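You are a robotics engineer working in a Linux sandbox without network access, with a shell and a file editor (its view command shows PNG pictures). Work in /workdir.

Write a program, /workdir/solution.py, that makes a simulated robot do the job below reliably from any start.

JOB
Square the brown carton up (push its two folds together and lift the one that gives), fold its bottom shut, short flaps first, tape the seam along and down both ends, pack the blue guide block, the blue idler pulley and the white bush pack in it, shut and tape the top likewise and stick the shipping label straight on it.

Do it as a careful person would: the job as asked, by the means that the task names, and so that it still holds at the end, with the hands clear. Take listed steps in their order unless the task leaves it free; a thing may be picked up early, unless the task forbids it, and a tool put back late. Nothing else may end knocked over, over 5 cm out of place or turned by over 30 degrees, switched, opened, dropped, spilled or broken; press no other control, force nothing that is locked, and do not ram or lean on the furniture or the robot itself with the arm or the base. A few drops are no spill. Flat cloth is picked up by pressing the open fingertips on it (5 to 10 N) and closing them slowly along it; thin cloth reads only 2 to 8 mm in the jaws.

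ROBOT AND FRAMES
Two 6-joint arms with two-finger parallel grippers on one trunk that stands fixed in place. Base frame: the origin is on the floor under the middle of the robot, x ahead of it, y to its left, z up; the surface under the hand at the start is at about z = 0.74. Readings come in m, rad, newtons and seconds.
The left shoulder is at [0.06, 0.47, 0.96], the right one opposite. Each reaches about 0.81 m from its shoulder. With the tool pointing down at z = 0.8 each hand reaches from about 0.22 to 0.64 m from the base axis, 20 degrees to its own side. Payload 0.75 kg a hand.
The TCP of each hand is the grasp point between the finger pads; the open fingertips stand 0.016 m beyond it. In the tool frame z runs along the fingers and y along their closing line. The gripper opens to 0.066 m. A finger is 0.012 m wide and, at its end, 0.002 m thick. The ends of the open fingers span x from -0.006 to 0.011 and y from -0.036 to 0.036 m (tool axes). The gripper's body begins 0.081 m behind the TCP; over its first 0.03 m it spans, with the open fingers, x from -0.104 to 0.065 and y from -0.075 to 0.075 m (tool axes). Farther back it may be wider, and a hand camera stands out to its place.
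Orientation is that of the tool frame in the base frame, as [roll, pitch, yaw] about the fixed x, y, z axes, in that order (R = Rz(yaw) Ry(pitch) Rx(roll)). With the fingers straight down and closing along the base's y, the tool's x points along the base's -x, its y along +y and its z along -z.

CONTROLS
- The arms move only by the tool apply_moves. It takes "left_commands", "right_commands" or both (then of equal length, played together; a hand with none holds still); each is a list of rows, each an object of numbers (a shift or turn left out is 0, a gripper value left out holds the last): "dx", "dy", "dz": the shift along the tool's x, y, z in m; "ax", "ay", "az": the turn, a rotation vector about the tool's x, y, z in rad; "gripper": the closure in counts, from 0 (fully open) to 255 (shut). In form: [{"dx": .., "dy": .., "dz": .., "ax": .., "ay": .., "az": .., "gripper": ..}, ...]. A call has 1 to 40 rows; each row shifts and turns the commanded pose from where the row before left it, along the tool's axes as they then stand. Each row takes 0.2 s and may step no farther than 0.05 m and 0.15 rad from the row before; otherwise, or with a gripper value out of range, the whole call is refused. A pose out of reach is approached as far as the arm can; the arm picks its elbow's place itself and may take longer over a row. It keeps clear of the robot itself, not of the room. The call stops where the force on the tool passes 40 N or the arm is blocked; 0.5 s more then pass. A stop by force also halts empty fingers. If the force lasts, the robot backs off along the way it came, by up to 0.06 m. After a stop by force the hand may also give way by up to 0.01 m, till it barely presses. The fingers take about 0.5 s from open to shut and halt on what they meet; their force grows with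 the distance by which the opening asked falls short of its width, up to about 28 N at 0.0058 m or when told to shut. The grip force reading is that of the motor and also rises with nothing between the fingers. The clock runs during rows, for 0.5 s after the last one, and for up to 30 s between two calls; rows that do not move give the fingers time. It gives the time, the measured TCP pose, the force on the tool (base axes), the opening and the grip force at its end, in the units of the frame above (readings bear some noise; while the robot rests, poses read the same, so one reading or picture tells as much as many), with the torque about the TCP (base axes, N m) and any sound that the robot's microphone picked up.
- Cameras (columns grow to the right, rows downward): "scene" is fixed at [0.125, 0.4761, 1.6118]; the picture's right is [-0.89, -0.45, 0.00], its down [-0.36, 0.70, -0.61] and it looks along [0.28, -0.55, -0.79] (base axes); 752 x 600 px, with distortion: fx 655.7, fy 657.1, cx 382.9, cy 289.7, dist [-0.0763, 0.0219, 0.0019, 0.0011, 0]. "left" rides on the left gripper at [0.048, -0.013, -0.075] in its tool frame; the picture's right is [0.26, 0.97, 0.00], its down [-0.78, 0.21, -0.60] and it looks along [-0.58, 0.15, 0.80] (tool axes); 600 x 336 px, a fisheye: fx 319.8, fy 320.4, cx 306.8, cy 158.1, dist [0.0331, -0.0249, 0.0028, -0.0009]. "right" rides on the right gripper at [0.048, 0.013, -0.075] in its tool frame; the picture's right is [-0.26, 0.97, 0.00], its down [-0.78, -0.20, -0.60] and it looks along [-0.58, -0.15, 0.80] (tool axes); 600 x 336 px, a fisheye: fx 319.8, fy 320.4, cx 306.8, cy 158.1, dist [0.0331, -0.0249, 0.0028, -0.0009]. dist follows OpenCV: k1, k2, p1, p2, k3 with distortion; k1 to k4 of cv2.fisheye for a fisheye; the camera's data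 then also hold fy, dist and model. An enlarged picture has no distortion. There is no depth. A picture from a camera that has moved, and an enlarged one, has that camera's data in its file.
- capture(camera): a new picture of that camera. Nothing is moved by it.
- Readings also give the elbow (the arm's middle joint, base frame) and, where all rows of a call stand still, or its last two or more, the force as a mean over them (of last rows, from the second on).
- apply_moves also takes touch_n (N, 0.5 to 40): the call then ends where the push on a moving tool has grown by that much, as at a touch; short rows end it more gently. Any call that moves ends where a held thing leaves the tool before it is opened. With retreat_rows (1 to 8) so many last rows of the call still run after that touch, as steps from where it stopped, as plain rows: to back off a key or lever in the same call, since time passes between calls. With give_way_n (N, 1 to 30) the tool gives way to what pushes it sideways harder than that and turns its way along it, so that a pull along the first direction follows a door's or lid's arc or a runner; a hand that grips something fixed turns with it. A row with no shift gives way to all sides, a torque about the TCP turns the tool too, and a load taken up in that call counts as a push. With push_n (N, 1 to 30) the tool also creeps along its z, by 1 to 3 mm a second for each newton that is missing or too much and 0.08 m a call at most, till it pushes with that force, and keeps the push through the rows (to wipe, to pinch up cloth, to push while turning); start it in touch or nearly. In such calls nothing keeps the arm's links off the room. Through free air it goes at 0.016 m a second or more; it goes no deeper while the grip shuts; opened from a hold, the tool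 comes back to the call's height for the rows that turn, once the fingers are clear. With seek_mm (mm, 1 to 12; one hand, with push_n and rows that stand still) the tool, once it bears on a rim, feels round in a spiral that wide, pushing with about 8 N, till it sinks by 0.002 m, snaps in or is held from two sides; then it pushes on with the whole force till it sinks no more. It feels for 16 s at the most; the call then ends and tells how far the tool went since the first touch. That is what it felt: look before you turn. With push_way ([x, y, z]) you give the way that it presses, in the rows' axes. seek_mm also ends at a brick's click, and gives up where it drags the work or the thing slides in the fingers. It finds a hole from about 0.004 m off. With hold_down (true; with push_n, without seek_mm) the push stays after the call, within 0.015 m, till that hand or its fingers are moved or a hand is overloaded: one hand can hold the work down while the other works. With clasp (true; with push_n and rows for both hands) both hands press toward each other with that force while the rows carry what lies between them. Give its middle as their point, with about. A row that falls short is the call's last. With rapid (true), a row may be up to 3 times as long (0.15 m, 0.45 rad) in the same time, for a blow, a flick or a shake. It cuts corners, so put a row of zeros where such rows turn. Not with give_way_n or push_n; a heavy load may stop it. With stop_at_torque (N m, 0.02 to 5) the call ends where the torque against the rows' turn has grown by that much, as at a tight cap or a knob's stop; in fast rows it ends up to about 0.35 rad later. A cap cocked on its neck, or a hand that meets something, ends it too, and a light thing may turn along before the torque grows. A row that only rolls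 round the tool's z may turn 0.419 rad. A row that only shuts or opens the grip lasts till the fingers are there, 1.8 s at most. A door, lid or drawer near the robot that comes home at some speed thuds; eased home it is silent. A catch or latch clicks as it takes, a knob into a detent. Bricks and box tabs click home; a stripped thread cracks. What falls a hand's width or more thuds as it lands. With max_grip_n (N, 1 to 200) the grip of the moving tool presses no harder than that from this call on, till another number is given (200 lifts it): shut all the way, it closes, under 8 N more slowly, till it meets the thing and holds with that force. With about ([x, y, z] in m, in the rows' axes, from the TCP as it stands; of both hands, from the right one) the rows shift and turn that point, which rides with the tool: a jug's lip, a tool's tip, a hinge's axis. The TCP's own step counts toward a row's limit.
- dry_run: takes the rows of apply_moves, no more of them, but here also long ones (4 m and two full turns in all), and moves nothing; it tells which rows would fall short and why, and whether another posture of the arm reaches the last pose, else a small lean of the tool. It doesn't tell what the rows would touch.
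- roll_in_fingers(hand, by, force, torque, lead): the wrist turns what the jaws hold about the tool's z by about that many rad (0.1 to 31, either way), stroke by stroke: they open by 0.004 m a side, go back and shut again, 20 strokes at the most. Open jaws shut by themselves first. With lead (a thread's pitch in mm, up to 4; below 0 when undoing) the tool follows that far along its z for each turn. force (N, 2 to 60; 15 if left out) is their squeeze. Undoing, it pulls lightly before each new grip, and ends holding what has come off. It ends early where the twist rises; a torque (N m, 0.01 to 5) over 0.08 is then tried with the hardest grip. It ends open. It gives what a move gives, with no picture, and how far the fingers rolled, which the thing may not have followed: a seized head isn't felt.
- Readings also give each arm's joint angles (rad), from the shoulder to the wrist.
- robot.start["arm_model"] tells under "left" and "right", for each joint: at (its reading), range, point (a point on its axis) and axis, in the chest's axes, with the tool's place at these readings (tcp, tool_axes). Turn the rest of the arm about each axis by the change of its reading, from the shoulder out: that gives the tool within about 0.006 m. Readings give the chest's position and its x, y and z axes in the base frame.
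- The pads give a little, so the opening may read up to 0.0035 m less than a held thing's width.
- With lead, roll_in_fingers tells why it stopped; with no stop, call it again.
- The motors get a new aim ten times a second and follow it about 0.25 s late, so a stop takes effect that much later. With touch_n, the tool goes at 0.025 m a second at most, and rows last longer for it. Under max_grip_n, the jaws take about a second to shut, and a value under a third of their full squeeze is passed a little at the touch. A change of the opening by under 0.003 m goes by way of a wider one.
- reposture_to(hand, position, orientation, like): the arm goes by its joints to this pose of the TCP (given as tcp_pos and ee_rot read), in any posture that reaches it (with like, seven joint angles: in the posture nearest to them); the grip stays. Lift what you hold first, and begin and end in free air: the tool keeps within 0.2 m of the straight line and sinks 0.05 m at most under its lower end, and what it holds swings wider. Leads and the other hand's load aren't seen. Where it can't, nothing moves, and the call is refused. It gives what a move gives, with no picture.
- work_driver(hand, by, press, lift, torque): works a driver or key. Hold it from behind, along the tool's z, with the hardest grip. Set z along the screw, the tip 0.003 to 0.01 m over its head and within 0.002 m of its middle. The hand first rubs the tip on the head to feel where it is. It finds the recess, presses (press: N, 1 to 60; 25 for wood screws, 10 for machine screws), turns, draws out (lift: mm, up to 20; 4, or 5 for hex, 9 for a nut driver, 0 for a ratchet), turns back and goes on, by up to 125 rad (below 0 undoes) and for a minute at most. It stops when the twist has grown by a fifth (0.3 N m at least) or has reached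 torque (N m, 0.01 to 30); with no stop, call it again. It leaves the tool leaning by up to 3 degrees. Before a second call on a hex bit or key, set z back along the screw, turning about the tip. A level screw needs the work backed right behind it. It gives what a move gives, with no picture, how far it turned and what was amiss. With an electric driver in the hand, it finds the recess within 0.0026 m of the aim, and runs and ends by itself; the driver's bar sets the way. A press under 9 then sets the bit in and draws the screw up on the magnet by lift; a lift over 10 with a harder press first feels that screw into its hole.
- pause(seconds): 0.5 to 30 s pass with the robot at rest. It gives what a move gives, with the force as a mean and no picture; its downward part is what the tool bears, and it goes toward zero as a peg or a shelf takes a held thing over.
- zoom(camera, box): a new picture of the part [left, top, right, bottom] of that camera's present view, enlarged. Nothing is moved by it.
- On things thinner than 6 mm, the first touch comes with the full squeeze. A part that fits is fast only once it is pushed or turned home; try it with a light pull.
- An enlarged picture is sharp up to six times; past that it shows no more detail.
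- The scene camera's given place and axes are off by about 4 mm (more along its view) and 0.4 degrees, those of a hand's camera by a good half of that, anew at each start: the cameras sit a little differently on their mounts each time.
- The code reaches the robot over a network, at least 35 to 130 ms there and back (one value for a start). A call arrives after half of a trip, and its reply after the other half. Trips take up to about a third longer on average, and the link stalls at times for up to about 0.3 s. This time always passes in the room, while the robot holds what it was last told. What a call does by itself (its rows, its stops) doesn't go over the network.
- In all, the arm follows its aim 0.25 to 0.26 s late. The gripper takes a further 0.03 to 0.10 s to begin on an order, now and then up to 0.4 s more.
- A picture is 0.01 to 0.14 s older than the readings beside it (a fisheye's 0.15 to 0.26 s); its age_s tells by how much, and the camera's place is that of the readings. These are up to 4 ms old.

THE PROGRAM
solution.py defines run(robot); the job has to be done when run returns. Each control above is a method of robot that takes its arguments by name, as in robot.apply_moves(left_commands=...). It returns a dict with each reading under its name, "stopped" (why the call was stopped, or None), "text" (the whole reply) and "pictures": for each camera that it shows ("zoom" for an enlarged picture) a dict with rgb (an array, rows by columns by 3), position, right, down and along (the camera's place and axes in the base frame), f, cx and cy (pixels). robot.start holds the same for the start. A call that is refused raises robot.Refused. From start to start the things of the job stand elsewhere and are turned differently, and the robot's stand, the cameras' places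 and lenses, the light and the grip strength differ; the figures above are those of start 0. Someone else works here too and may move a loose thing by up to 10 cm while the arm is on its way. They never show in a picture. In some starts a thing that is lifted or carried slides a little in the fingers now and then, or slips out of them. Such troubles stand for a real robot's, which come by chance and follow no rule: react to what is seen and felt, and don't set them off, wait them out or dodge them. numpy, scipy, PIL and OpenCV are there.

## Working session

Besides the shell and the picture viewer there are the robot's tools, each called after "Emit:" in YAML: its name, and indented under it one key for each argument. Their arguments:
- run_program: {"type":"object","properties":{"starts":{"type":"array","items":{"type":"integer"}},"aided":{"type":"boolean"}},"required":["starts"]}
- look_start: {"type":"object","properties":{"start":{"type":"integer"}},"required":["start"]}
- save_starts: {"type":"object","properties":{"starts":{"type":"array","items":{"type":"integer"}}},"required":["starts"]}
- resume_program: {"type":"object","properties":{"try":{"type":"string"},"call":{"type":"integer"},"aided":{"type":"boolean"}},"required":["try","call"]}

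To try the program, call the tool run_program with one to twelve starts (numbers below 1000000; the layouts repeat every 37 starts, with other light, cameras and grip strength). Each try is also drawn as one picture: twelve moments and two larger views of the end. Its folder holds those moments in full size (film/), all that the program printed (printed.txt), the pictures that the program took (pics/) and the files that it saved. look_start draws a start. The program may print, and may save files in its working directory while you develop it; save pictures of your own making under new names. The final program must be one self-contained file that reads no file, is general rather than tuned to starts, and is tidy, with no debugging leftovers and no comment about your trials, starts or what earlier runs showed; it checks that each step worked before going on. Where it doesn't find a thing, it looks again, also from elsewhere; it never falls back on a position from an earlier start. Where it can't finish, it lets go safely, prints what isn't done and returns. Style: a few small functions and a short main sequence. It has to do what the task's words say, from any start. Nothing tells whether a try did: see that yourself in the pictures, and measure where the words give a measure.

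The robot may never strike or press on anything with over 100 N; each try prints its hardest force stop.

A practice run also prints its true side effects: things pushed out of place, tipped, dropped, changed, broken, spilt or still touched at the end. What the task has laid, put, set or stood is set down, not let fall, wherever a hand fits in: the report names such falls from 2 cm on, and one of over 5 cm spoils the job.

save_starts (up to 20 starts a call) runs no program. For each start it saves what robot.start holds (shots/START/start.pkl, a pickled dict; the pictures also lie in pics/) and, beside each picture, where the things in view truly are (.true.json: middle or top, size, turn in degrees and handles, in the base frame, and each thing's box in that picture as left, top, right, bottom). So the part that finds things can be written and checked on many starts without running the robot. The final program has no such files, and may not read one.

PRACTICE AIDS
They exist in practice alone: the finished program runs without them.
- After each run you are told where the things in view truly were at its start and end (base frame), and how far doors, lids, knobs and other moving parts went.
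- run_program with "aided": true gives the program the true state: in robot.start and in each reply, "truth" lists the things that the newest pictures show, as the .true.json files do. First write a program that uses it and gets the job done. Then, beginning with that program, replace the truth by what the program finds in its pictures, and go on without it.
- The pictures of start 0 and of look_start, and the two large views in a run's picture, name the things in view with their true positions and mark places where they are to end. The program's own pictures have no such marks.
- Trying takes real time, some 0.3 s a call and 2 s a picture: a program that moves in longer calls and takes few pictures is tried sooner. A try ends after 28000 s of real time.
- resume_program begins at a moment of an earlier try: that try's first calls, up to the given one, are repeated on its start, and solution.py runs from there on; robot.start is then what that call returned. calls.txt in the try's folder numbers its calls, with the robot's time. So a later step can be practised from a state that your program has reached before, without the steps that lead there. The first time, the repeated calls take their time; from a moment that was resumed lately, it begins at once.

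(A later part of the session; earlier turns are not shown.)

```bash
cd /workdir && cat src/b_vision.py src/c_bench.py
```

```text
# ------------------------------------------------------------------ the things

HALF_LENGTH, HALF_WIDTH, WALL, FLAP, CARD = 0.12, 0.085, 0.101, 0.085, 0.0035
FOLD, FLAT_SIDE, SLOT = HALF_LENGTH + HALF_WIDTH, WALL / 2 + FLAP, HALF_LENGTH - HALF_WIDTH
LABEL_HEIGHT = 0.075
ROLLER = vec(0.107, -0.057, 0.029)


class Thing(NamedTuple):
    """Something to look for: its colour, its convex parts in its own frame, and the merit that proves it."""
    name: str
    colour: str
    solids: list
    proof: float = 0.55

    @property
    def corners(self):
        return np.vstack(self.solids)


BLOCK = Thing("guide block", "blue", [cuboid((-0.052, 0.052), (-0.026, 0.026), (0, 0.028))])
PULLEY = Thing("idler pulley", "blue", [cylinder(0, 0, 0.027, (0, 0.026))])
PACK = Thing("bush pack", "pale", [cuboid((-0.035, 0.035), (-0.0225, 0.0225), (0, 0.03))])
GOODS = BLOCK, PULLEY, PACK
LABEL = Thing("label", "white", [cuboid((-0.057, 0.057), (-0.038, 0.038), [LABEL_HEIGHT])])
FLAT = Thing("carton", "card", [cuboid((-FLAT_SIDE, FLAT_SIDE), (-0.203, 0.203), (0.002, 0.011))], 0.4)
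GUN = Thing("tape gun", "gun", [cylinder(0, 0, 0.054, (0.005, 0.053)),
                                cuboid((-0.188, -0.06), (-0.038, -0.016), (0.014, 0.044))], 0.45)


def lying_tube(angle):
    """The carton opened by an angle, in the frame in which it lay flat."""
    lower = cuboid((-FLAT_SIDE, FLAT_SIDE), (-SLOT, FOLD), [0.002])
    return Thing("carton", "card", [np.vstack([lower, lower + 2 * HALF_WIDTH * vec(0, -cos(angle), sin(angle))])], 0.4)


def standing_box(height):
    return Thing("carton", "card", [cuboid((-HALF_WIDTH, HALF_WIDTH), (-HALF_LENGTH, HALF_LENGTH), (0, height))], 0.4)


# ------------------------------------------------------------------ vision

def tones(picture):
    """Brightness, warmth and yellowness; shade changes only the first."""
    red, green, blue = np.log(cv2.GaussianBlur(picture["rgb"].astype(np.float32), (0, 0), 1) + 4).transpose(2, 0, 1)
    return green, red - blue, 2 * green - red - blue


def table_tint(picture):
    """Warmth and yellowness of the table top as this camera renders them."""
    light, warm, yellow = tones(picture)
    plain = (np.abs(yellow - np.median(yellow)) < 0.15) & (light > 3.3)
    brown = plain & (warm > np.percentile(warm[plain], 93) - 0.2)
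    return np.median(warm[brown]), np.percentile(yellow[brown], 33)


def colour_maps(picture, tint):
    """For each colour 1 where it shows, -1 where it does not and 0 where the grey robot may hide it."""
    light, warm, yellow = tones(picture)
    warm, yellow = warm - tint[0], yellow - tint[1]
    brown = np.abs(warm) < 0.22
    light = light - np.median(light[brown & (np.abs(yellow) < 0.04)])
    grey = (np.abs(warm + 0.62) < 0.36) & (np.abs(yellow) < 0.25)
    hidden = cv2.morphologyEx(grey.astype(np.uint8), cv2.MORPH_OPEN, np.ones((7, 7))) > 0
    green = (yellow > 0.35) & (np.abs(warm + 0.8) < 0.4)
    tape, red = (yellow > 0.2) & (warm > 0.25), (yellow < -0.4) & (warm > 0.1)
    white = cv2.morphologyEx((grey & (light > 0.6)).astype(np.uint8), cv2.MORPH_CLOSE, np.ones((5, 5))) > 0
    elsewhere = np.where(hidden, 0.0, -1.0)
    return {"light": light,
            "shown": 1.0 - hidden,
            "table": 1.0 * (brown & (np.abs(yellow) < 0.06) & (light < 0.35)),
            "card": np.where(warm > -0.22, np.clip(yellow / 0.045 - 1, -1, 1), elsewhere),
            "blue": np.where(warm < -1.2, 1, elsewhere),
            "pale": np.where(green, 3, np.where(grey & (light > -0.3), 1, elsewhere)),
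            "white": np.where(white, 1.0, -1.0),
            "tape": np.where(tape, 1, elsewhere),
            "gun": np.where(red, 2, np.where(tape, 1, elsewhere))}


class View:
    """A picture, and where its camera truly was."""

    def __init__(self, picture, tint, arm=None):
        self.picture, self.arm, self.maps = picture, arm, colour_maps(picture, tint)
        self.mount = np.array(picture["position"]), np.column_stack([picture[k] for k in ("right", "down", "along")])
        if arm:
            self.read_joints = arm.read_joints
            self.mount = (arm.read_axes.T @ (self.mount[0] - arm.read_tcp) - TIP_BEYOND_TCP * Z,
                          arm.read_axes.T @ self.mount[1])

    def correct(self, scene_error):
        position, axes = self.mount
        if self.arm:
            tool = self.arm.forward(self.read_joints + self.arm.joint_error)
            self.position, self.axes = tool.tip + tool.axes @ (position + self.arm.camera_error), tool.axes @ axes
        else:
            self.position, self.axes = position + axes @ scene_error[:3], axes @ rotation(scene_error[3:])
        return self

    def project(self, points):
        lens, k = self.picture, self.picture["dist"]
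        x, y, z = np.moveaxis((points - self.position) @ self.axes, -1, 0)
        if lens.get("model") == "fisheye":
            off = np.hypot(x, y) + 1e-9
            angle = np.arctan2(off, z)
            gain = angle * np.polyval([*k[::-1], 1], np.minimum(angle, 1.4) ** 2) / off
            u, v = x * gain, y * gain
        else:
            x, y = x / z, y / z
            square = x * x + y * y
            gain = 1 + k[0] * square + k[1] * square ** 2 + 2 * (k[2] * y + k[3] * x)
            u, v = x * gain + k[3] * square, y * gain + k[2] * square
        return np.array([v * lens["fy"] + lens["cy"], u * lens["f"] + lens["cx"]])

    def sample(self, colour, points):
        return map_coordinates(self.maps[colour], self.project(points), order=1, output=np.float32)

    def along_rays(self, points, height):
        """Where the lines of sight through the points are at this height."""
        rays = points - self.position
        return self.position + rays * ((height - self.position[2]) / rays[..., 2])[..., None]


def level_grid(centre, half, cell):
    steps = np.arange(-half, half + 1) * cell
    return centre + np.stack([*np.meshgrid(steps, steps), np.zeros((steps.size, steps.size))], axis=-1)


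def silhouette(view, thing, place, centre, half, cell):
    """The cells of a level grid that the thing covers in the view, and a rim around them."""
    inside = np.zeros((2 * half + 1, 2 * half + 1), np.float32)
    for solid in thing.solids:
        cells = (view.along_rays(place.to_world(solid), centre[2]) - centre)[:, :2] / cell + half
        cv2.fillConvexPoly(inside, cv2.convexHull(np.round(cells * 16).astype(np.int32)), 1, shift=4)
    width = half // 10 * 2 + 1
    return inside, cv2.dilate(inside, cv2.getStructuringElement(cv2.MORPH_ELLIPSE, (width, width))) - inside


def match(view, thing, place, reach, yaws, half):
    """Slide and turn the thing's silhouette over the view; give the best place, its merit and the cell size."""
    centre = place.at(z=thing.corners[:, 2].mean())
    turned = np.vstack([place._replace(yaw=yaw).to_world(thing.corners) for yaw in yaws])
    cell = 1.15 * np.abs(view.along_rays(turned, centre[2]) - centre).max() / half
    slack = int(reach / cell) + 1
    patch = view.sample(thing.colour, level_grid(centre, half + slack, cell))
    results, rim_weight = [], 3 if reach > 0.1 else 1
    for yaw in yaws:
        inside, rim = silhouette(view, thing, place._replace(yaw=yaw), centre, half, cell)
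        _, score, _, (column, row) = cv2.minMaxLoc(cv2.matchTemplate(patch, inside - rim_weight * rim, cv2.TM_CCORR))
        window = np.minimum(patch[row:row + len(inside), column:column + len(inside)], 1)
        merit = np.average(window, weights=inside) - np.average(window > 0, weights=rim)
        results.append((score, merit, Place(place.x + (column - slack) * cell, place.y + (row - slack) * cell, yaw)))
    _, merit, place = max(results)
    return place, merit, cell


def locate(view, thing, place, reach, swing):
    """Find the thing within a reach and a swing of a place. Merit 1 is a whole, clean outline."""
    for half, step, next_swing in (20, 10, swing), (30, 6, 8), (60, 2, 2.5), (120, 0.5, 0):
        yaws = place.yaw + step * np.arange(-(swing // step), swing // step + 1)
        place, merit, cell = match(view, thing, place, reach, yaws, half)
        reach, swing = 4 * cell, min(swing, next_swing)
    return place._replace(yaw=wrap(place.yaw)), merit
# ------------------------------------------------------------------ the bench

HIGH = 1.0
MIDDLE = Place(0.45, -0.15, 0)
WHOLE_TABLE = cuboid((0.32, 0.6), (-0.55, -0.3, 0, 0.3), [TABLE])


def sight_clearance(arm, joints, eye, points):
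    """How far the arm stays from the lines of sight to the points."""
    bones = arm.skeleton(joints)[0]
    body = np.linspace(bones[:-1], bones[1:], 6).reshape(-1, 1, 3)
    return norm(body - np.linspace(eye, points, 30).reshape(-1, 3)).min()


def eye_pose(arm, eye, target, roll):
    """The pose in which the hand's camera is at the eye and sees the target between the open fingers."""
    sight = unit(target - eye)
    axes = turn(sight, roll) @ frame(sight, target - arm.shoulder + Z) @ frame(vec(-0.72, 0.19 * arm.side, 0.66), -X).T
    return Pose(eye - axes @ (0.048, -0.013 * arm.side, -0.091), axes, OPEN)


class Bench(Rig):
    """The robot with its cameras, and where things were last seen."""

    def __init__(self, robot):
        super().__init__(robot)
        pictures = robot.start["pictures"]
        self.tints = {name: table_tint(picture) for name, picture in pictures.items()}
        self.scene_eye, self.scene_error = np.array(pictures["scene"]["position"]), np.zeros(6)
        self.places = {}

    def look(self, arm=None):
        """A view from the arm's camera, or else from the scene camera."""
        name = arm.name if arm else "scene"
        self.wait(0.6)
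        picture = self.call("capture", camera=name)["pictures"][name]
        return View(picture, self.tints[name], arm).correct(self.scene_error)

    def stand_clear(self, arms, points):
        """Fold the arms up where they hide none of the points from the scene camera."""
        def merit(arm, waist):
            joints = arm.posture_for([folded(arm, waist)])
            room = sight_clearance(arm, joints, self.scene_eye, points)
            return min(room, 0.09) - 0.003 * abs(joints[0] - arm.joints[0])

        def folded(arm, waist):
            return Pose(arm.shoulder + turn(Z, waist) @ (0.27, 0, 0.09), pointing(waist, 90), OPEN)

        waists = {arm: max(arm.side * vec(-105, -20, 10, 40), key=lambda waist: merit(arm, waist)) for arm in arms}
        self.travel({arm: [folded(arm, waist)] for arm, waist in waists.items()}, HIGH + 0.05)

    def look_closely(self, arm, target, height, rolls=(0, 40, -40, 90, -90), aside=0, back=0.05):
        """A view of the target from the arm's camera, or None where the arm cannot bring it there."""
        towards_shoulder = turn(Z, bearing(arm.shoulder - target) + aside) @ X
        for distance, roll in itertools.product(np.arange(back, 0.5, 0.04), rolls):
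            pose = eye_pose(arm, target + distance * towards_shoulder + height * Z, target, roll)
            joints = arm.posture_for([pose])
            if joints is not None and 0.25 < abs(joints[4]) < 1.9 and pose.tip[0] < 0.58 and pose.tip[1] > -0.62:
                self.travel({arm: [pose]}, HIGH)
                return self.look(arm)
        return None

    def views_of(self, points, arm, idle):
        """Ever more thorough views: the scene as it is, with the idle arms out of it, and from an arm's camera."""
        yield self.look()
        if idle:
            self.stand_clear(idle, points)
            yield self.look()
        if arm in idle:
            for shift in ZERO, 0.15 * X, -0.15 * Y, 0.15 * Y:
                yield self.look_closely(arm, points.mean(axis=0) + shift, 0.36)

    def find(self, thing, arm, idle, reach=0.25, swing=180):
        """Where the thing is now, sought around where it was."""
        place = self.places[thing.name]
        for view in filter(None, self.views_of(place.to_world(thing.corners), arm, idle)):
            seen, merit = locate(view, thing, place, reach, swing)
            if merit > thing.proof:
                self.places[thing.name] = seen
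                return seen
        raise Failed(f"the {thing.name} is not to be seen")


# ------------------------------------------------------------------ calibration

def flat_outline():
    """Points on the edges of the flat carton's upper layer, and the outward normals there."""
    short, long, crease = FLAT_SIDE - CARD, FLAT_SIDE, WALL / 2
    end, near, far = FOLD - CARD, SLOT + 0.0045, SLOT - 0.0045
    edges = [((0, FOLD), (crease, FOLD), Y), ((crease, end), (short, end), Y), ((short, end), (short, near), X),
             ((short, near), (crease, near), -Y), ((crease, far), (long, far), Y), ((long, far), (long, -end), X),
             ((long, -end), (crease, -end), -Y), ((crease, -FOLD), (0, -FOLD), -Y)]
    half = np.array([((x, y, np.interp(y, (SLOT, FOLD), (0.013, 0.0075))) + 0.0012 * normal, normal)
                     for a, b, normal in edges for x, y in np.linspace(a, b, int(norm(vec(*a) - b) / 0.008))[1:-1]])
    return np.concatenate([half, half * (-1, 1, 1)]).swapaxes(0, 1)


OUTLINE, OUTWARD = flat_outline()
VIEWPOINTS = [(0.34, -130, 0, 0), (0.29, -75, -40, 0.2), (0.4, -25, 40, 0),
              (0.29, 25, 0, 0.3), (0.38, 75, 40, 0.2), (0.31, 130, -20, 0)]
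ERROR_SPREAD = np.r_[np.tile([0.02, 0.017, 0.016, 0.055, 0.017, 0.03, 0.0025, 0.0025, 0.0025], 2),
                     0.004, 0.004, 0.008, 0.007, 0.007, 0.007, 0.1, 0.1, 20]


def edge_rays(view, place, reach):
    """Which outline points show as edges near where the place puts them, and the camera's rays to them."""
    points, normals = place.to_world(OUTLINE), OUTWARD @ place.axes.T
    probes = points + np.linspace(-reach, reach, 60)[:, None, None] * normals

    def beyond(colour, distance):
        return view.sample(colour, probes + distance * normals)

    if reach > 0.015:
        drop = sum(beyond("card", -distance) - beyond("card", distance) for distance in (0.002, 0.005, 0.008)) - 4
    else:
        drop = np.exp(beyond("light", -0.002)) - np.exp(beyond("light", 0.002)) - 0.15
        drop *= (beyond("card", -0.005) > -0.3) & (np.sum(unit(view.position - points) * normals, axis=1) < 0.35)
    edges = probes[drop.argmax(axis=0), np.arange(len(points))]
    good = (drop.max(axis=0) > 0) & (view.sample("shown", edges + 0.006 * normals) > 0.9)
    return good, (edges[good] - view.position) @ view.axes


def fit_errors(bench, views, place):
    """Find the joint and camera errors that make all views agree on the flat carton; give the misfit left."""
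    def adopt(scaled):
        errors = scaled * ERROR_SPREAD
        for arm, own in zip(bench.arms, errors[:18].reshape(2, 9)):
            arm.joint_error, arm.camera_error = own[:6], own[6:]
        bench.scene_error = errors[18:24]
        for view in views:
            view.correct(bench.scene_error)
        return Place(*(errors[24:] + place))

    def misses(scaled):
        now, lengths = adopt(scaled), []
        for view, (good, rays) in zip(views, sightings):
            hits = now.to_local(view.along_rays(view.position + rays @ view.axes.T, TABLE + OUTLINE[good, 2]))
            lengths.append(np.sum((hits - OUTLINE[good]) * OUTWARD[good], axis=1))
        return np.concatenate(lengths)

    def cost(scaled):
        miss = misses(scaled)
        return np.r_[miss / np.sqrt(1 + np.abs(miss) / (0.2 * reach)) / 0.002, scaled]

    scaled = np.zeros(len(ERROR_SPREAD))
    for reach in 0.07, 0.03, 0.01, 0.005:
        seen = adopt(scaled)
        sightings = [edge_rays(view, seen, reach) for view in views]
        scaled = least_squares(cost, scaled, ftol=1e-4).x
    bench.places[FLAT.name] = adopt(scaled)
    return np.percentile(np.abs(misses(scaled)), 75)


def find_flat(bench, reach):
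    """The flat carton, with its y towards the fold that is nearer to the slots in its upper side."""
    place, view = bench.find(FLAT, bench.right, bench.arms, reach, 90), bench.look()
    slots = vec(*(cuboid((-0.12, -0.1, -0.08, 0.08, 0.1, 0.12), [y], [0.012]) for y in np.arange(0.02, 0.05, 0.001)))
    bench.places[FLAT.name] = min(place, place._replace(yaw=wrap(place.yaw + 180)),
                                  key=lambda turned: view.sample("light", turned.to_world(slots)).mean(axis=1).min())
    return bench.places[FLAT.name]


def calibrate(bench):
    """Learn where the hands and cameras truly are by looking at the flat carton from many sides."""
    bench.places[FLAT.name] = MIDDLE
    bench.stand_clear(bench.arms, WHOLE_TABLE)
    for _ in range(3):
        place, views = find_flat(bench, 0.4), []
        for arm in bench.arms:
            for height, roll, aside, back in VIEWPOINTS:
                views.append(bench.look_closely(arm, place.at(), height, (roll, roll + 20, roll - 20), aside, back))
            bench.stand_clear([arm], WHOLE_TABLE)
        misfit = fit_errors(bench, [bench.look(), *filter(None, views)], place)
        for arm in bench.arms:
            arm.aim_here()
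        if misfit < 0.0016 and norm(find_flat(bench, 0.2).at() - place.at()) < 0.03:
            return
    raise Failed("the cameras do not agree on the flat carton")
```

```bash
cd /workdir && cat src/d_goods.py src/e_gun.py src/f_erect.py
```

```text
# ------------------------------------------------------------------ the goods

FEEDER = cuboid((-0.057, 0.087), (-0.06, 0.06), (0, LABEL_HEIGHT + 0.003))
WORK_ZONE = cuboid((0.1, 0.53), (-0.7, 0.17), (TABLE - 0.1, TABLE + 0.1))
GRIP_HEIGHT = 0.008


def survey(bench):
    """Find the things of the job and the edges of the table."""
    for thing in (LABEL, *GOODS):
        bench.places[thing.name] = Place(0.42, 0.15, 0)
        bench.find(thing, bench.left, [bench.left], 0.4, 90)
    bench.places[GUN.name] = Place(0.45, -0.55, 0)
    bench.gun_home = bench.find(GUN, bench.right, bench.arms, 0.4)
    bench.stand_clear(bench.arms, WHOLE_TABLE)
    grid = level_grid(vec(0.5, 0.2, TABLE), 80, 0.005)
    bare = cv2.medianBlur(bench.look().sample("table", grid), 5) > 0.5
    bench.table_front = grid[0, bare.sum(axis=0) > 20, 0].min()
    bench.table_left = grid[bare.sum(axis=1) > 20, 0, 1].max()


def hand_points(gap):
    """Points on the outside of the hand, from between its fingertips."""
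    fingers = [(x * (0.006 + 0.36 * up), side * (gap / 2 + thickness), -up) for up in np.arange(0, 0.08, 0.007)
               for thickness in (0.1 * up, 0.003 + 0.43 * up) for x in (-1, 0, 1) for side in (-1, 1)]
    return np.vstack([fingers, cuboid((-0.02, 0.02), np.linspace(-0.075, 0.075, 7), [-0.094]),
                      cuboid([0.065], (-0.03, 0.03), [-0.085])])


def obstacles(bench, thing):
    others = [bench.places[other.name].to_world(other.corners) for other in GOODS
              if other.name != thing.name and other.name in bench.places]
    return [bench.places[LABEL.name].to_world(FEEDER), *others]


def grasps(thing, place):
    """Ways to take the thing across its width, each with how far it is from plain and central."""
    length, width, _ = np.ptp(thing.corners, axis=0)
    play = 0.6 * (length - width)
    for yaw, offset, lean in itertools.product(range(0, 360, 180 if play > 0.005 else 20),
                                               {0, play, -play}, (0, 25, -25)):
        pose = Pose(place.at(offset, 0, GRIP_HEIGHT), pointing(place.yaw + yaw, 90 + lean), min(OPEN, width + 0.016))
        yield pose, abs(offset) / 20 + abs(lean) / 20000


def best_grasp(bench, thing, place):
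    """The reachable grasp with most room for the hand, and whether it is a plain one."""
    arm, solids, options = bench.left, obstacles(bench, thing), []
    for pose, oddness in grasps(thing, place):
        joints = arm.posture_for([pose, pose.backed(0.06)])
        if joints is not None:
            room = clearance(pose.to_world(hand_points(pose.gap)), solids)
            options.append((min(room, 0.004) + min(room, 0.02) / 50 - oddness - abs(joints[5]) / 20000, oddness, pose))
    if not options:
        raise Failed(f"the {thing.name} is out of reach")
    _, oddness, pose = max(options, key=lambda option: option[0])
    return pose, oddness == 0


def overhead(arm, pose, height):
    """The pose lifted, and leant away from the shoulder as far as the arm's reach demands."""
    across = turn(Z, bearing(pose.tip - arm.shoulder)) @ Y
    leant = [pose.slack(height * Z, axes=turn(across, -lean) @ pose.axes, speed=FAST) for lean in range(0, 65, 5)]
    return next((high for high in leant if arm.reaches(high, pose)), leant[-1])


def hover_and_look(bench, arm, thing, grasp, swing):
    """Look at the thing once more from above its grasp; give its place, or None if it has gone."""
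    bench.travel({arm: [overhead(arm, grasp.but(0.05 * grasp.axes[:, 0], gap=OPEN), 0.13), grasp]}, TABLE + 0.17)
    place, merit = locate(bench.look(arm), thing, bench.places[thing.name], 0.02, swing)
    return place if merit > 0.7 * thing.proof else None


def holds(arm, thing):
    return abs(arm.gap - np.ptp(thing.corners[:, 1]) + 0.002) < 0.007


def pick(bench, thing):
    """Lift the thing with the left hand; give the hand's pose in the thing's frame."""
    arm = bench.left
    for _ in range(5):
        grasp = best_grasp(bench, thing, bench.find(thing, arm, [arm], 0.4, 90))[0]
        place = hover_and_look(bench, arm, thing, grasp, 10)
        if place is None:
            continue
        grasp = best_grasp(bench, thing, place)[0]
        bench.travel({arm: [overhead(arm, grasp.backed(0.05), 0.08), grasp]}, TABLE + 0.13)
        bench.move({arm: [grasp.backed(0.035)]})
        bench.settle(arm)
        out = 0.033 * Z + 0.025 * unit(place.at() - bench.places[LABEL.name].at())
        bench.move({arm: [grasp.but(speed=SLOW)]})
        if arm.pose.tip[2] < grasp.tip[2] + 0.009:
            bench.move({arm: [grasp.but(gap=SHUT), *[grasp.but(gap=SHUT)] * 3, grasp.but(out * Z, gap=SHUT, speed=SLOW),
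                              overhead(arm, grasp.but(out, gap=SHUT), 0), overhead(arm, grasp.but(out, gap=SHUT), 0.09)]})
            if holds(arm, thing):
                return Pose(place.to_local(grasp.tip), place.axes.T @ grasp.axes)
        bench.move({arm: [overhead(arm, grasp, 0.12)]})
    raise Failed(f"the {thing.name} cannot be picked up")


def gripping(place, grip):
    """Where the hand is when the thing that it holds by this grip is at the place."""
    return Pose(place.to_world(grip.tip), place.axes @ grip.axes)


def free_spot(bench, thing, grip):
    """A place beside the work zone with room for the thing and for the hand on it."""
    def merit(place):
        pose, corners = gripping(place, grip), place.to_world(thing.corners)
        margin = min(corners[:, 0].min() - bench.table_front, bench.table_left - corners[:, 1].max(),
                     clearance(corners, [WORK_ZONE]) + 0.01)
        if margin < 0.012 or not bench.left.reaches(pose, pose.but(0.12 * Z)):
            return -1
        room = clearance(np.vstack([corners, pose.to_world(hand_points(OPEN))]), solids)
        return min(room, 0.03) + min(margin, 0.03) / 3 + place.y / 100

    solids = obstacles(bench, thing)
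    return max((Place(*spot) for spot in cuboid(np.arange(0.3, 0.57, 0.02), np.arange(0.2, 0.5, 0.02), (0, 90, 180, 270))),
               key=merit)


def set_aside(bench, thing):
    arm = bench.left
    grip = pick(bench, thing)
    place = free_spot(bench, thing, grip)
    down = gripping(place, grip)
    bench.perform({arm: [down.but(0.12 * Z), down.but(0.04 * Z), down.but(push=-2 * Z, speed=SLOW)]}, TABLE + 0.13)
    bench.move({arm: [down.but(gap=OPEN), down, down.backed(0.04, speed=SLOW), overhead(arm, down.backed(0.04), 0.09)]})
    bench.places[thing.name] = place


def in_the_way(bench, thing):
    return clearance(bench.places[thing.name].to_world(thing.corners), [WORK_ZONE]) < -0.01


def make_room(bench):
    """Move the goods and the tape gun away from where the carton is worked on."""
    for _ in range(8):
        pending = [thing for thing in GOODS if in_the_way(bench, thing)]
        if not pending:
            break
        thing = max(pending, key=lambda thing: bench.places[thing.name].y)
        set_aside(bench, thing)
        bench.find(thing, bench.left, [bench.left], 0.4, 90)
    else:
        raise Failed("the goods cannot be moved out of the way")
# ------------------------------------------------------------------ the tape gun

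GUN_GRIP = Pose(vec(-0.07, -0.027, 0.005), pointing(0, 47, 180))
GUN_MASS_CENTRE, GUN_WEIGHT = vec(0.0, -0.015, 0.029), 4.4
GUN_PARK = Place(0.52, -0.61, 0)


def gun_pose(grip, roller, axes, force=ZERO, speed=SLOW):
    """The hand's pose that puts the gun's roller at a point, bears the gun and presses the roller with a force."""
    to_tip, weight = axes @ (grip.tip - ROLLER), GUN_WEIGHT * Z
    twist = np.cross(force, to_tip) + np.cross(axes @ (GUN_MASS_CENTRE - grip.tip), weight)
    return Pose(roller + to_tip, axes @ grip.axes, SHUT, force + weight, twist, speed)


def gun_over(place, grip, height, speed=SLOW):
    return gun_pose(grip, place.to_world(ROLLER) + height * Z, place.axes, speed=speed)


def has_gun(arm):
    return 0.012 < arm.gap < 0.03


def gun_grasp(arm, place):
    """The grasp on the handle, swung a little if the wrist's limits ask for it."""
    grasp = gripping(place, GUN_GRIP).but(gap=0.05)
    swung = [grasp.but(axes=turn(Z, swing) @ grasp.axes) for swing in (0, 3, -3, 6, -6, 9, -9, 12, -12)]
    return next((pose for pose in swung if arm.reaches(pose, pose.but(0.12 * Z))), grasp)


def take_gun(bench):
    arm = bench.right
    for _ in range(4):
        place = bench.places[GUN.name]
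        view = bench.look_closely(arm, place.at(-0.05), 0.3)
        place, merit = locate(view, GUN, place, 0.15, 60) if view else (place, 0)
        if merit < GUN.proof:
            place = bench.find(GUN, arm, [arm], 0.5)
        bench.places[GUN.name], grasp = place, gun_grasp(arm, place)
        bench.perform({arm: [grasp.but(0.12 * Z), grasp.but(0.05 * Z), grasp.but(speed=SLOW)]}, TABLE + 0.2)
        bench.move({arm: [grasp.but(gap=SHUT)] * 4 + [gun_over(place, GUN_GRIP, 0.1)]})
        if has_gun(arm):
            return
        bench.move({arm: [grasp.but(0.12 * Z)]})
    raise Failed("the tape gun cannot be picked up")


def lay_gun(bench, place):
    arm, down = bench.right, gun_grasp(bench.right, place)
    above = gun_over(place, GUN_GRIP, 0.1).but(axes=down.axes)
    bench.perform({arm: [above, above.but(-0.07 * Z), down.but(gap=SHUT, speed=CREEP)]}, TABLE + 0.1)
    bench.move({arm: [down, down, down.but(0.06 * Z, speed=SLOW), down.but(0.12 * Z)]})
    bench.places[GUN.name] = place


def park_gun(bench):
    if bench.places[GUN.name].to_world(GUN.corners)[:, 1].max() > GUN_PARK.y + 0.07:
        take_gun(bench)
        lay_gun(bench, GUN_PARK)
# ------------------------------------------------------------------ squaring the carton up

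LINED_UP = Place(0.37, -0.225, 0)


def sliding(arm, start, goal, spot):
    """Waypoints that press a fingertip on a spot of the flat carton and take it along to the goal."""
    tips = [start.towards(goal, min(1, 1.6 * share))._replace(yaw=start.towards(goal, share).yaw).at(*spot, 0.008)
            for share in np.linspace(0, 1, 9)]
    way = [Pose(tip, arm.radial(tip, 58 - 12 * arm.side), SHUT, -5 * Z, speed=SLOW) for tip in tips]
    return [overhead(arm, way[0], 0.1), *way, way[-1].slack(0.02 * Z), overhead(arm, way[-1], 0.1)]


def slide_flat(bench, start, goal):
    """Slide the flat carton under both hands, or under the right one alone where the left does not reach."""
    plan = {bench.right: sliding(bench.right, start, goal, (0, 0))}
    for leftwards in vec(55, 75, 95, 115) - start.towards(goal, 0.5).yaw:
        spot = vec(0.11 * cos(leftwards), 0.17 * sin(leftwards))
        if bench.left.reaches(*sliding(bench.left, start, goal, spot)):
            plan = {arm: sliding(arm, start, goal, share * spot) for arm, share in zip(bench.arms, (1, -0.5))}
    bench.perform(plan, TABLE + 0.15)


def line_up(bench):
    """Bring the flat carton square in front of the robot, with both folds in reach."""
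    for _ in range(6):
        bench.stand_clear(bench.arms, LINED_UP.to_world(FLAT.corners))
        place = find_flat(bench, 0.25)
        if norm(place.at() - LINED_UP.at()) < 0.018 and abs(place.yaw) < 6:
            return place
        slide_flat(bench, place, LINED_UP)
    raise Failed("the flat carton cannot be lined up")


def on_fold(place, angle, ahead=0, down=0, speed=SLOW):
    """The right hand with its upper fingertip in the fold, when the carton is opened by this angle."""
    axes = place.axes @ turn(X, np.interp(angle, (60, 135), (40, -5))) @ pointing(0, 90)
    fold = place.at(0, -SLOT - 2 * HALF_WIDTH * cos(angle), CARD + 2 * HALF_WIDTH * sin(angle))
    return Pose(fold - 0.0075 * axes[:, 1], axes, 0.011, place.axes @ (0, ahead, -down), speed=speed)


def at_fold(place, ahead=0, speed=SLOW):
    """The left hand with its fingertips on the table against the left fold."""
    axes = place.axes @ turn(X, -41) @ pointing(180, 90)
    return Pose(place.at(0, FOLD + 0.002, 0.001), axes, SHUT, place.axes @ (0, -ahead, -2), speed=speed)


def raise_fold(bench, place):
    """Push the folds together and lift the right one till the walls stand; say whether it gave."""
    left, right = bench.arms
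    ends = {left: at_fold(place, 15, CREEP), right: on_fold(place, 2, 15, 2, CREEP)}
    ways = {}
    for arm, end in ends.items():
        beside = end.but(place.axes @ (0, 0.02 * arm.side, 0), push=-2 * Z)
        ways[arm] = [overhead(arm, beside, 0.1), beside.slack(0.02 * Z, speed=FAST), beside, end.but(push=-2 * Z), end]
    bench.travel({left: ways[left], right: [*ways[right], on_fold(place, 90), on_fold(place, 136)]}, TABLE + 0.15)
    bench.move(ways)
    for stages in ((14, 13, 1), (25, 8, 2), (37, 6, 2), (50, 5, 2)), ((63, 5, 3), (76, 4, 5), (90, 3, 8)):
        bench.move({left: [at_fold(place, ahead) for _, ahead, _ in stages],
                    right: [on_fold(place, *stage) for stage in stages]})
        if norm(left.pose.tip - right.pose.tip) > 2 * FOLD - 0.01:
            bench.move({arm: way[::-1] for arm, way in ways.items()})
            return False
    return True


def bend_beyond_square(bench, place):
    """Slide the carton clear of the label and fold it over so far that it springs back square."""
    left, right, place = *bench.arms, Place(*place.at(0, -0.05)[:2], place.yaw)
    bench.move({left: [at_fold(place, 4)], right: [on_fold(place, 90, 2, 5)]})
    bench.move({left: [left.aim.slack(place.axes @ away, speed=FAST) for away in ((0, 0.05, 0.03), (0, 0.2, 0.15))]})
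    bench.move({right: [on_fold(place, *stage) for stage in ((102, 1, 8), (114, 0, 7), (126, 0, 6), (134, 0, 5))]})
    bench.wait(5)
    bench.move({right: [*(on_fold(place, angle) for angle in (124, 112, 100)), on_fold(place, 90).but(0.06 * Z)]})


def find_tube(bench):
    """Where the lying carton is, and by what angle it is open."""
    place = bench.places[FLAT.name]
    bench.stand_clear(bench.arms, place.to_world(lying_tube(90).corners))
    view = bench.look()
    sightings = [(*locate(view, lying_tube(angle), place, 0.15, 20), angle) for angle in (2, 20, 40, 60, 75, 83, 90, 97, 105)]
    bench.places[FLAT.name], _, angle = max(sightings, key=lambda sighting: sighting[1])
    return bench.places[FLAT.name], angle


def square_up(bench):
    for _ in range(4):
        place = line_up(bench)
        if raise_fold(bench, place):
            bend_beyond_square(bench, place)
        if find_tube(bench)[1] > 70:
            return
    raise Failed("the carton does not open")


# ------------------------------------------------------------------ carrying the carton

STATION = Place(0.40, -0.15, 43)


def clasp(place, height, roll, squeeze=0, apart=0.0, speed=SLOW):
    """Both hands on the end walls: the open left one rolls the carton, the shut right one is its pivot."""
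    along, lean = place.axes @ Y, np.interp(roll, (-180, -90, 0), (-45, 2 - min(place.yaw, 15), 45))
    middle, half = place.at(z=height), (HALF_LENGTH + 0.004 + apart) * along
    return (Pose(middle + half, place.axes @ turn(Y, roll) @ pointing(-90, lean), 0.06, -squeeze * along, speed=speed),
            Pose(middle - half, pointing(75 + place.yaw / 2, 30), SHUT, squeeze * along, speed=speed))


def roll_over(bench, start, low, roll, goal, rest):
    """Clasp the carton at a height, roll it by an angle in the air and set it down with the hands at another."""
    stages = [(start, low + 0.13, -roll, 0, 0.05), (start, low, -roll, 0, 0.03, FAST), (start, low, -roll),
              (start, low, -roll, 8), (start, 0.19, -roll, 8),
              *((start.towards(goal, share), 0.19, roll * (share - 1), 8, 0, 0.12) for share in np.linspace(0.125, 1, 8)),
              (goal, rest - 0.003, 0, 8), (goal, rest, 0), (goal, rest, 0, 0, 0.03), (goal, rest + 0.15, 0, 0, 0.05, FAST)]
    bench.perform(dict(zip(bench.arms, zip(*(clasp(*stage) for stage in stages)))), HIGH)
    bench.places[FLAT.name] = goal


def stand_on_end(bench):
    tube = bench.places[FLAT.name]
    roll_over(bench, Place(*tube.at(0, HALF_WIDTH)[:2], tube.yaw), HALF_WIDTH, 90, STATION, FLAT_SIDE)
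```

```bash
cd /workdir && cat src/g_flaps.py src/h_tape.py src/z_main.py build.py fake.py lg.sh
```

```text
# ------------------------------------------------------------------ the flaps

BOTTOM_UP, UPRIGHT = WALL + FLAP + 0.001, WALL + CARD


def on_short_flap(arm, place, top, angle, force=0):
    """A shut hand on the short flap at its end of the carton, when that is folded in by an angle."""
    flap = place.axes @ turn(X, arm.side * angle)
    tip = place.at(0, arm.side * (HALF_LENGTH + 0.002), top - CARD) + flap @ (0, 0.005 * arm.side, 0.055)
    axes = pointing(place.yaw - 90 * arm.side, 62 - 4 * arm.side)
    return Pose(tip, axes, SHUT, flap @ (0, -arm.side * force, 0), speed=SLOW)


def fold_short(bench, place, top):
    """Fold both short flaps far in and hold them, so that they stay nearly flat."""
    def arc(*stages):
        return {arm: [on_short_flap(arm, place, top, *stage) for stage in stages] for arm in bench.arms}

    inwards = arc([-20], [0], *([angle, 5] for angle in range(13, 134, 15)))
    bench.perform({arm: [overhead(arm, way[0], 0.06), *way] for arm, way in inwards.items()}, TABLE + top + 0.11)
    bench.wait(10)
    bench.move({arm: [*way, overhead(arm, way[-1], 0.09)] for arm, way in arc([110], [90], [70]).items()})


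def on_long_flap(arm, place, top, angle, inwards=0, down=0):
    """The left hand on the far long flap or the right hand on the near one, folded in by an angle."""
    flap = place.axes @ turn(Y, -arm.side * angle)
    tip = place.at(arm.side * HALF_WIDTH, 0, top) + flap @ (0.005 * arm.side, 0, np.interp(angle, (30, 90), (0.07, 0.05)))
    axes = arm.radial(place.at(), 51 - 3 * arm.side, -8 - 8 * arm.side)
    return Pose(tip, axes, SHUT, place.axes @ (-arm.side * inwards, 0, -down), speed=SLOW)


def fold_long(bench, place, top):
    def arc(*stages):
        return {arm: [on_long_flap(arm, place, top, *stage) for stage in stages] for arm in bench.arms}

    inwards = arc([-20], [0], (12, 6.5), (25, 7, 2), (38, 6.5, 4), (51, 5, 6), (64, 3, 8), (77, 1, 9), (90, 0, 11))
    bench.perform({arm: [overhead(arm, way[0], 0.06), *way] for arm, way in inwards.items()}, TABLE + top + 0.11)
    bench.wait(10)
    bench.move({arm: [*way, overhead(arm, way[-1], 0.06)] for arm, way in arc([90], [70], [50]).items()})


def find_box(bench, height):
    place = bench.places[FLAT.name]
    bench.stand_clear(bench.arms, place.to_world(standing_box(height).corners))
    return bench.find(standing_box(height), None, [], 0.15, 30)


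def close_flaps(bench, top):
    fold_short(bench, find_box(bench, top + FLAP), top)
    fold_long(bench, find_box(bench, top + FLAP), top)
    find_box(bench, top)
# ------------------------------------------------------------------ taping

ROLLER_RADIUS, TAPE_PRESS = 0.0135, 8


def rolling(place, top, along, up, slant, forwards=0, down=0):
    """The gun with its roller by the seam, slanted up from the seam's direction and pressed on."""
    axes = place.axes @ turn(X, slant) @ np.column_stack([-Y, Z, -X])
    force = TAPE_PRESS * place.axes @ (0, forwards, -down)
    return gun_pose(GUN_GRIP, place.at(0, along, top + 0.002 + up), axes, force)


def tape_ways(place, top):
    """The gun's way up the right end and on to the top, and its way on from there and down the left end."""
    edge, lift = HALF_LENGTH + CARD, ROLLER_RADIUS
    end, corner = edge + lift, edge + 0.7 * lift
    first = [(-end - 0.04, 0.08, 110), (-end - 0.03, 0.02, 150), (-end - 0.02, -0.04, 150), (-end, -0.04, 150),
             (-end, -0.04, 150, 1), (-end, 0, 150, 1), (-corner, 0.7 * lift, 120, 0.7, 0.7), (-edge, lift, 90, 0, 1),
             (-0.03, lift, 90, 0, 1)]
    second = [(edge, lift, 70, 0, 1), (corner, 0.7 * lift, 45, -0.7, 0.7), (end, 0, 25, -1), (end, -0.058, 25, -1),
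              (end + 0.01, -0.058, 25), (end + 0.06, -0.05, 60), (end + 0.09, 0.0, 80), (end + 0.06, 0.08, 90)]
    return [[rolling(place, top, *stage) for stage in stages] for stages in (first, second)]


def pressing_top(arm, place, top, x, y, swing, gap, force):
    """Waypoints that bring the fingertips down on the shut carton."""
    down = Pose(place.at(x, y, top + 0.006), arm.radial(place.at(), 48 + min(swing, 0) / 3, swing), gap, -force * Z, speed=SLOW)
    return [overhead(arm, down, 0.09), down.slack(0.05 * Z), down.but(0.02 * Z), down]


def run_tape(bench, place, top):
    left, right = bench.arms
    first, second = tape_ways(place, top)
    astride = pressing_top(left, place, top, 0, 0.07, 15, OPEN, 16)
    aside = pressing_top(left, place, top, 0.06, 0.02, -25, SHUT, 10)
    bench.perform({left: astride}, TABLE + top + 0.11)
    bench.travel({right: first + second}, TABLE + top + 0.2)
    bench.move({right: first})
    bench.move({left: [astride[1], astride[1].but(gap=SHUT), *aside[1:]]})
    bench.move({right: second})
    bench.move({left: aside[1::-1]})


def tape_seam(bench, top):
    place = find_box(bench, top + 0.02)
    take_gun(bench)
    run_tape(bench, place, top)
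    lay_gun(bench, GUN_PARK)
    find_box(bench, top)
STEPS = [("find the carton", calibrate), ("find the other things", survey), ("make room", make_room),
         ("park the gun", park_gun), ("square the carton up", square_up), ("stand it on end", stand_on_end),
         ("fold the bottom", lambda b: close_flaps(b, BOTTOM_UP)), ("tape the bottom", lambda b: tape_seam(b, BOTTOM_UP))]
"""build.py final | lib | [run_dir step] [stop=step] [x=func]: writes sol.py and solution.py (x: function of extra.py run at the end)"""
import sys,glob
src='\n\n'.join(open(f).read() for f in sorted(glob.glob('/workdir/src/*.py')))
open('/workdir/sol.py','w').write(src)
a=[x for x in sys.argv[1:] if '=' not in x]; o=dict(x.split('=') for x in sys.argv[1:] if '=' in x)
if a==['lib']: sys.exit()
if a!=['final']:
    if a:
        o['step']=a[-1]; o['resume']=[]
        for d in a[:-1]:
            for f in sorted(glob.glob(f'/workdir/runs/{d}/state/{a[-1]}@*.pkl') or glob.glob(f'/workdir/runs/{d}_*/state/{a[-1]}@*.pkl')):
                o['resume'].append(f); print('try',f.split('/')[-3],'call',int(f.split('@')[1][:-4]))
    src=f"import sys; sys.path.insert(0,'/workdir')\nimport hook\nhook.OPT={o!r}\nrun=hook.run\n"
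open('/workdir/solution.py','w').write(src)
"""offline kinematic run of a step: fake.py state.pkl 'code using b' """
import sys,pickle,glob
from hook import *
class Fake:
    def __init__(s,b): s.b=b; s.t=0
def call(b,control,**k):
    for a in b.arms:
        a.read_joints=a.aim_joints-a.joint_error; a.gap=a.sent_gap
    if control=='apply_moves': b.robot.t+=.2*len(next(iter(k.values())))+.6
    return {'stopped':None}
def load(f):
    b,n,S.T=pickle.load(open(glob.glob(f)[0],'rb')); b.robot=Fake(b); Rig.call=call; b.places.setdefault('carton',b.places.get('flat carton')); S.log=sys.stdout
    _o=Arm.order
    def order(a,*x):
        r=_o(a,*x); b.trace[a.name].append(a.aim_joints); return r
    Arm.order=order; b.trace={'left':[],'right':[]}; return b
def report(b):
    for a in b.arms:
        q=np.array(b.trace[a.name]); b.trace[a.name]=[]
        if len(q): print(a.name,'margin %.2f'%min(map(a.margin,q)),'min|q5| %.2f'%abs(q[:,4]).min(),q.min(0).round(2),q.max(0).round(2),'t',round(b.robot.t))
#!/bin/bash
# lg.sh run [from-call] [lines]
f=$(ls -d /workdir/runs/$1* | head -1)/log.txt
awk -v n=${2:-0} '/^\[/{k=substr($1,2)+0} k>=n' $f | grep -v ' pic \|stand_clear' | sed -E 's/s [a-z_<>]+ \|/ |/; s/ \|\| / /' | cut -c1-210 | head -${3:-60}
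```

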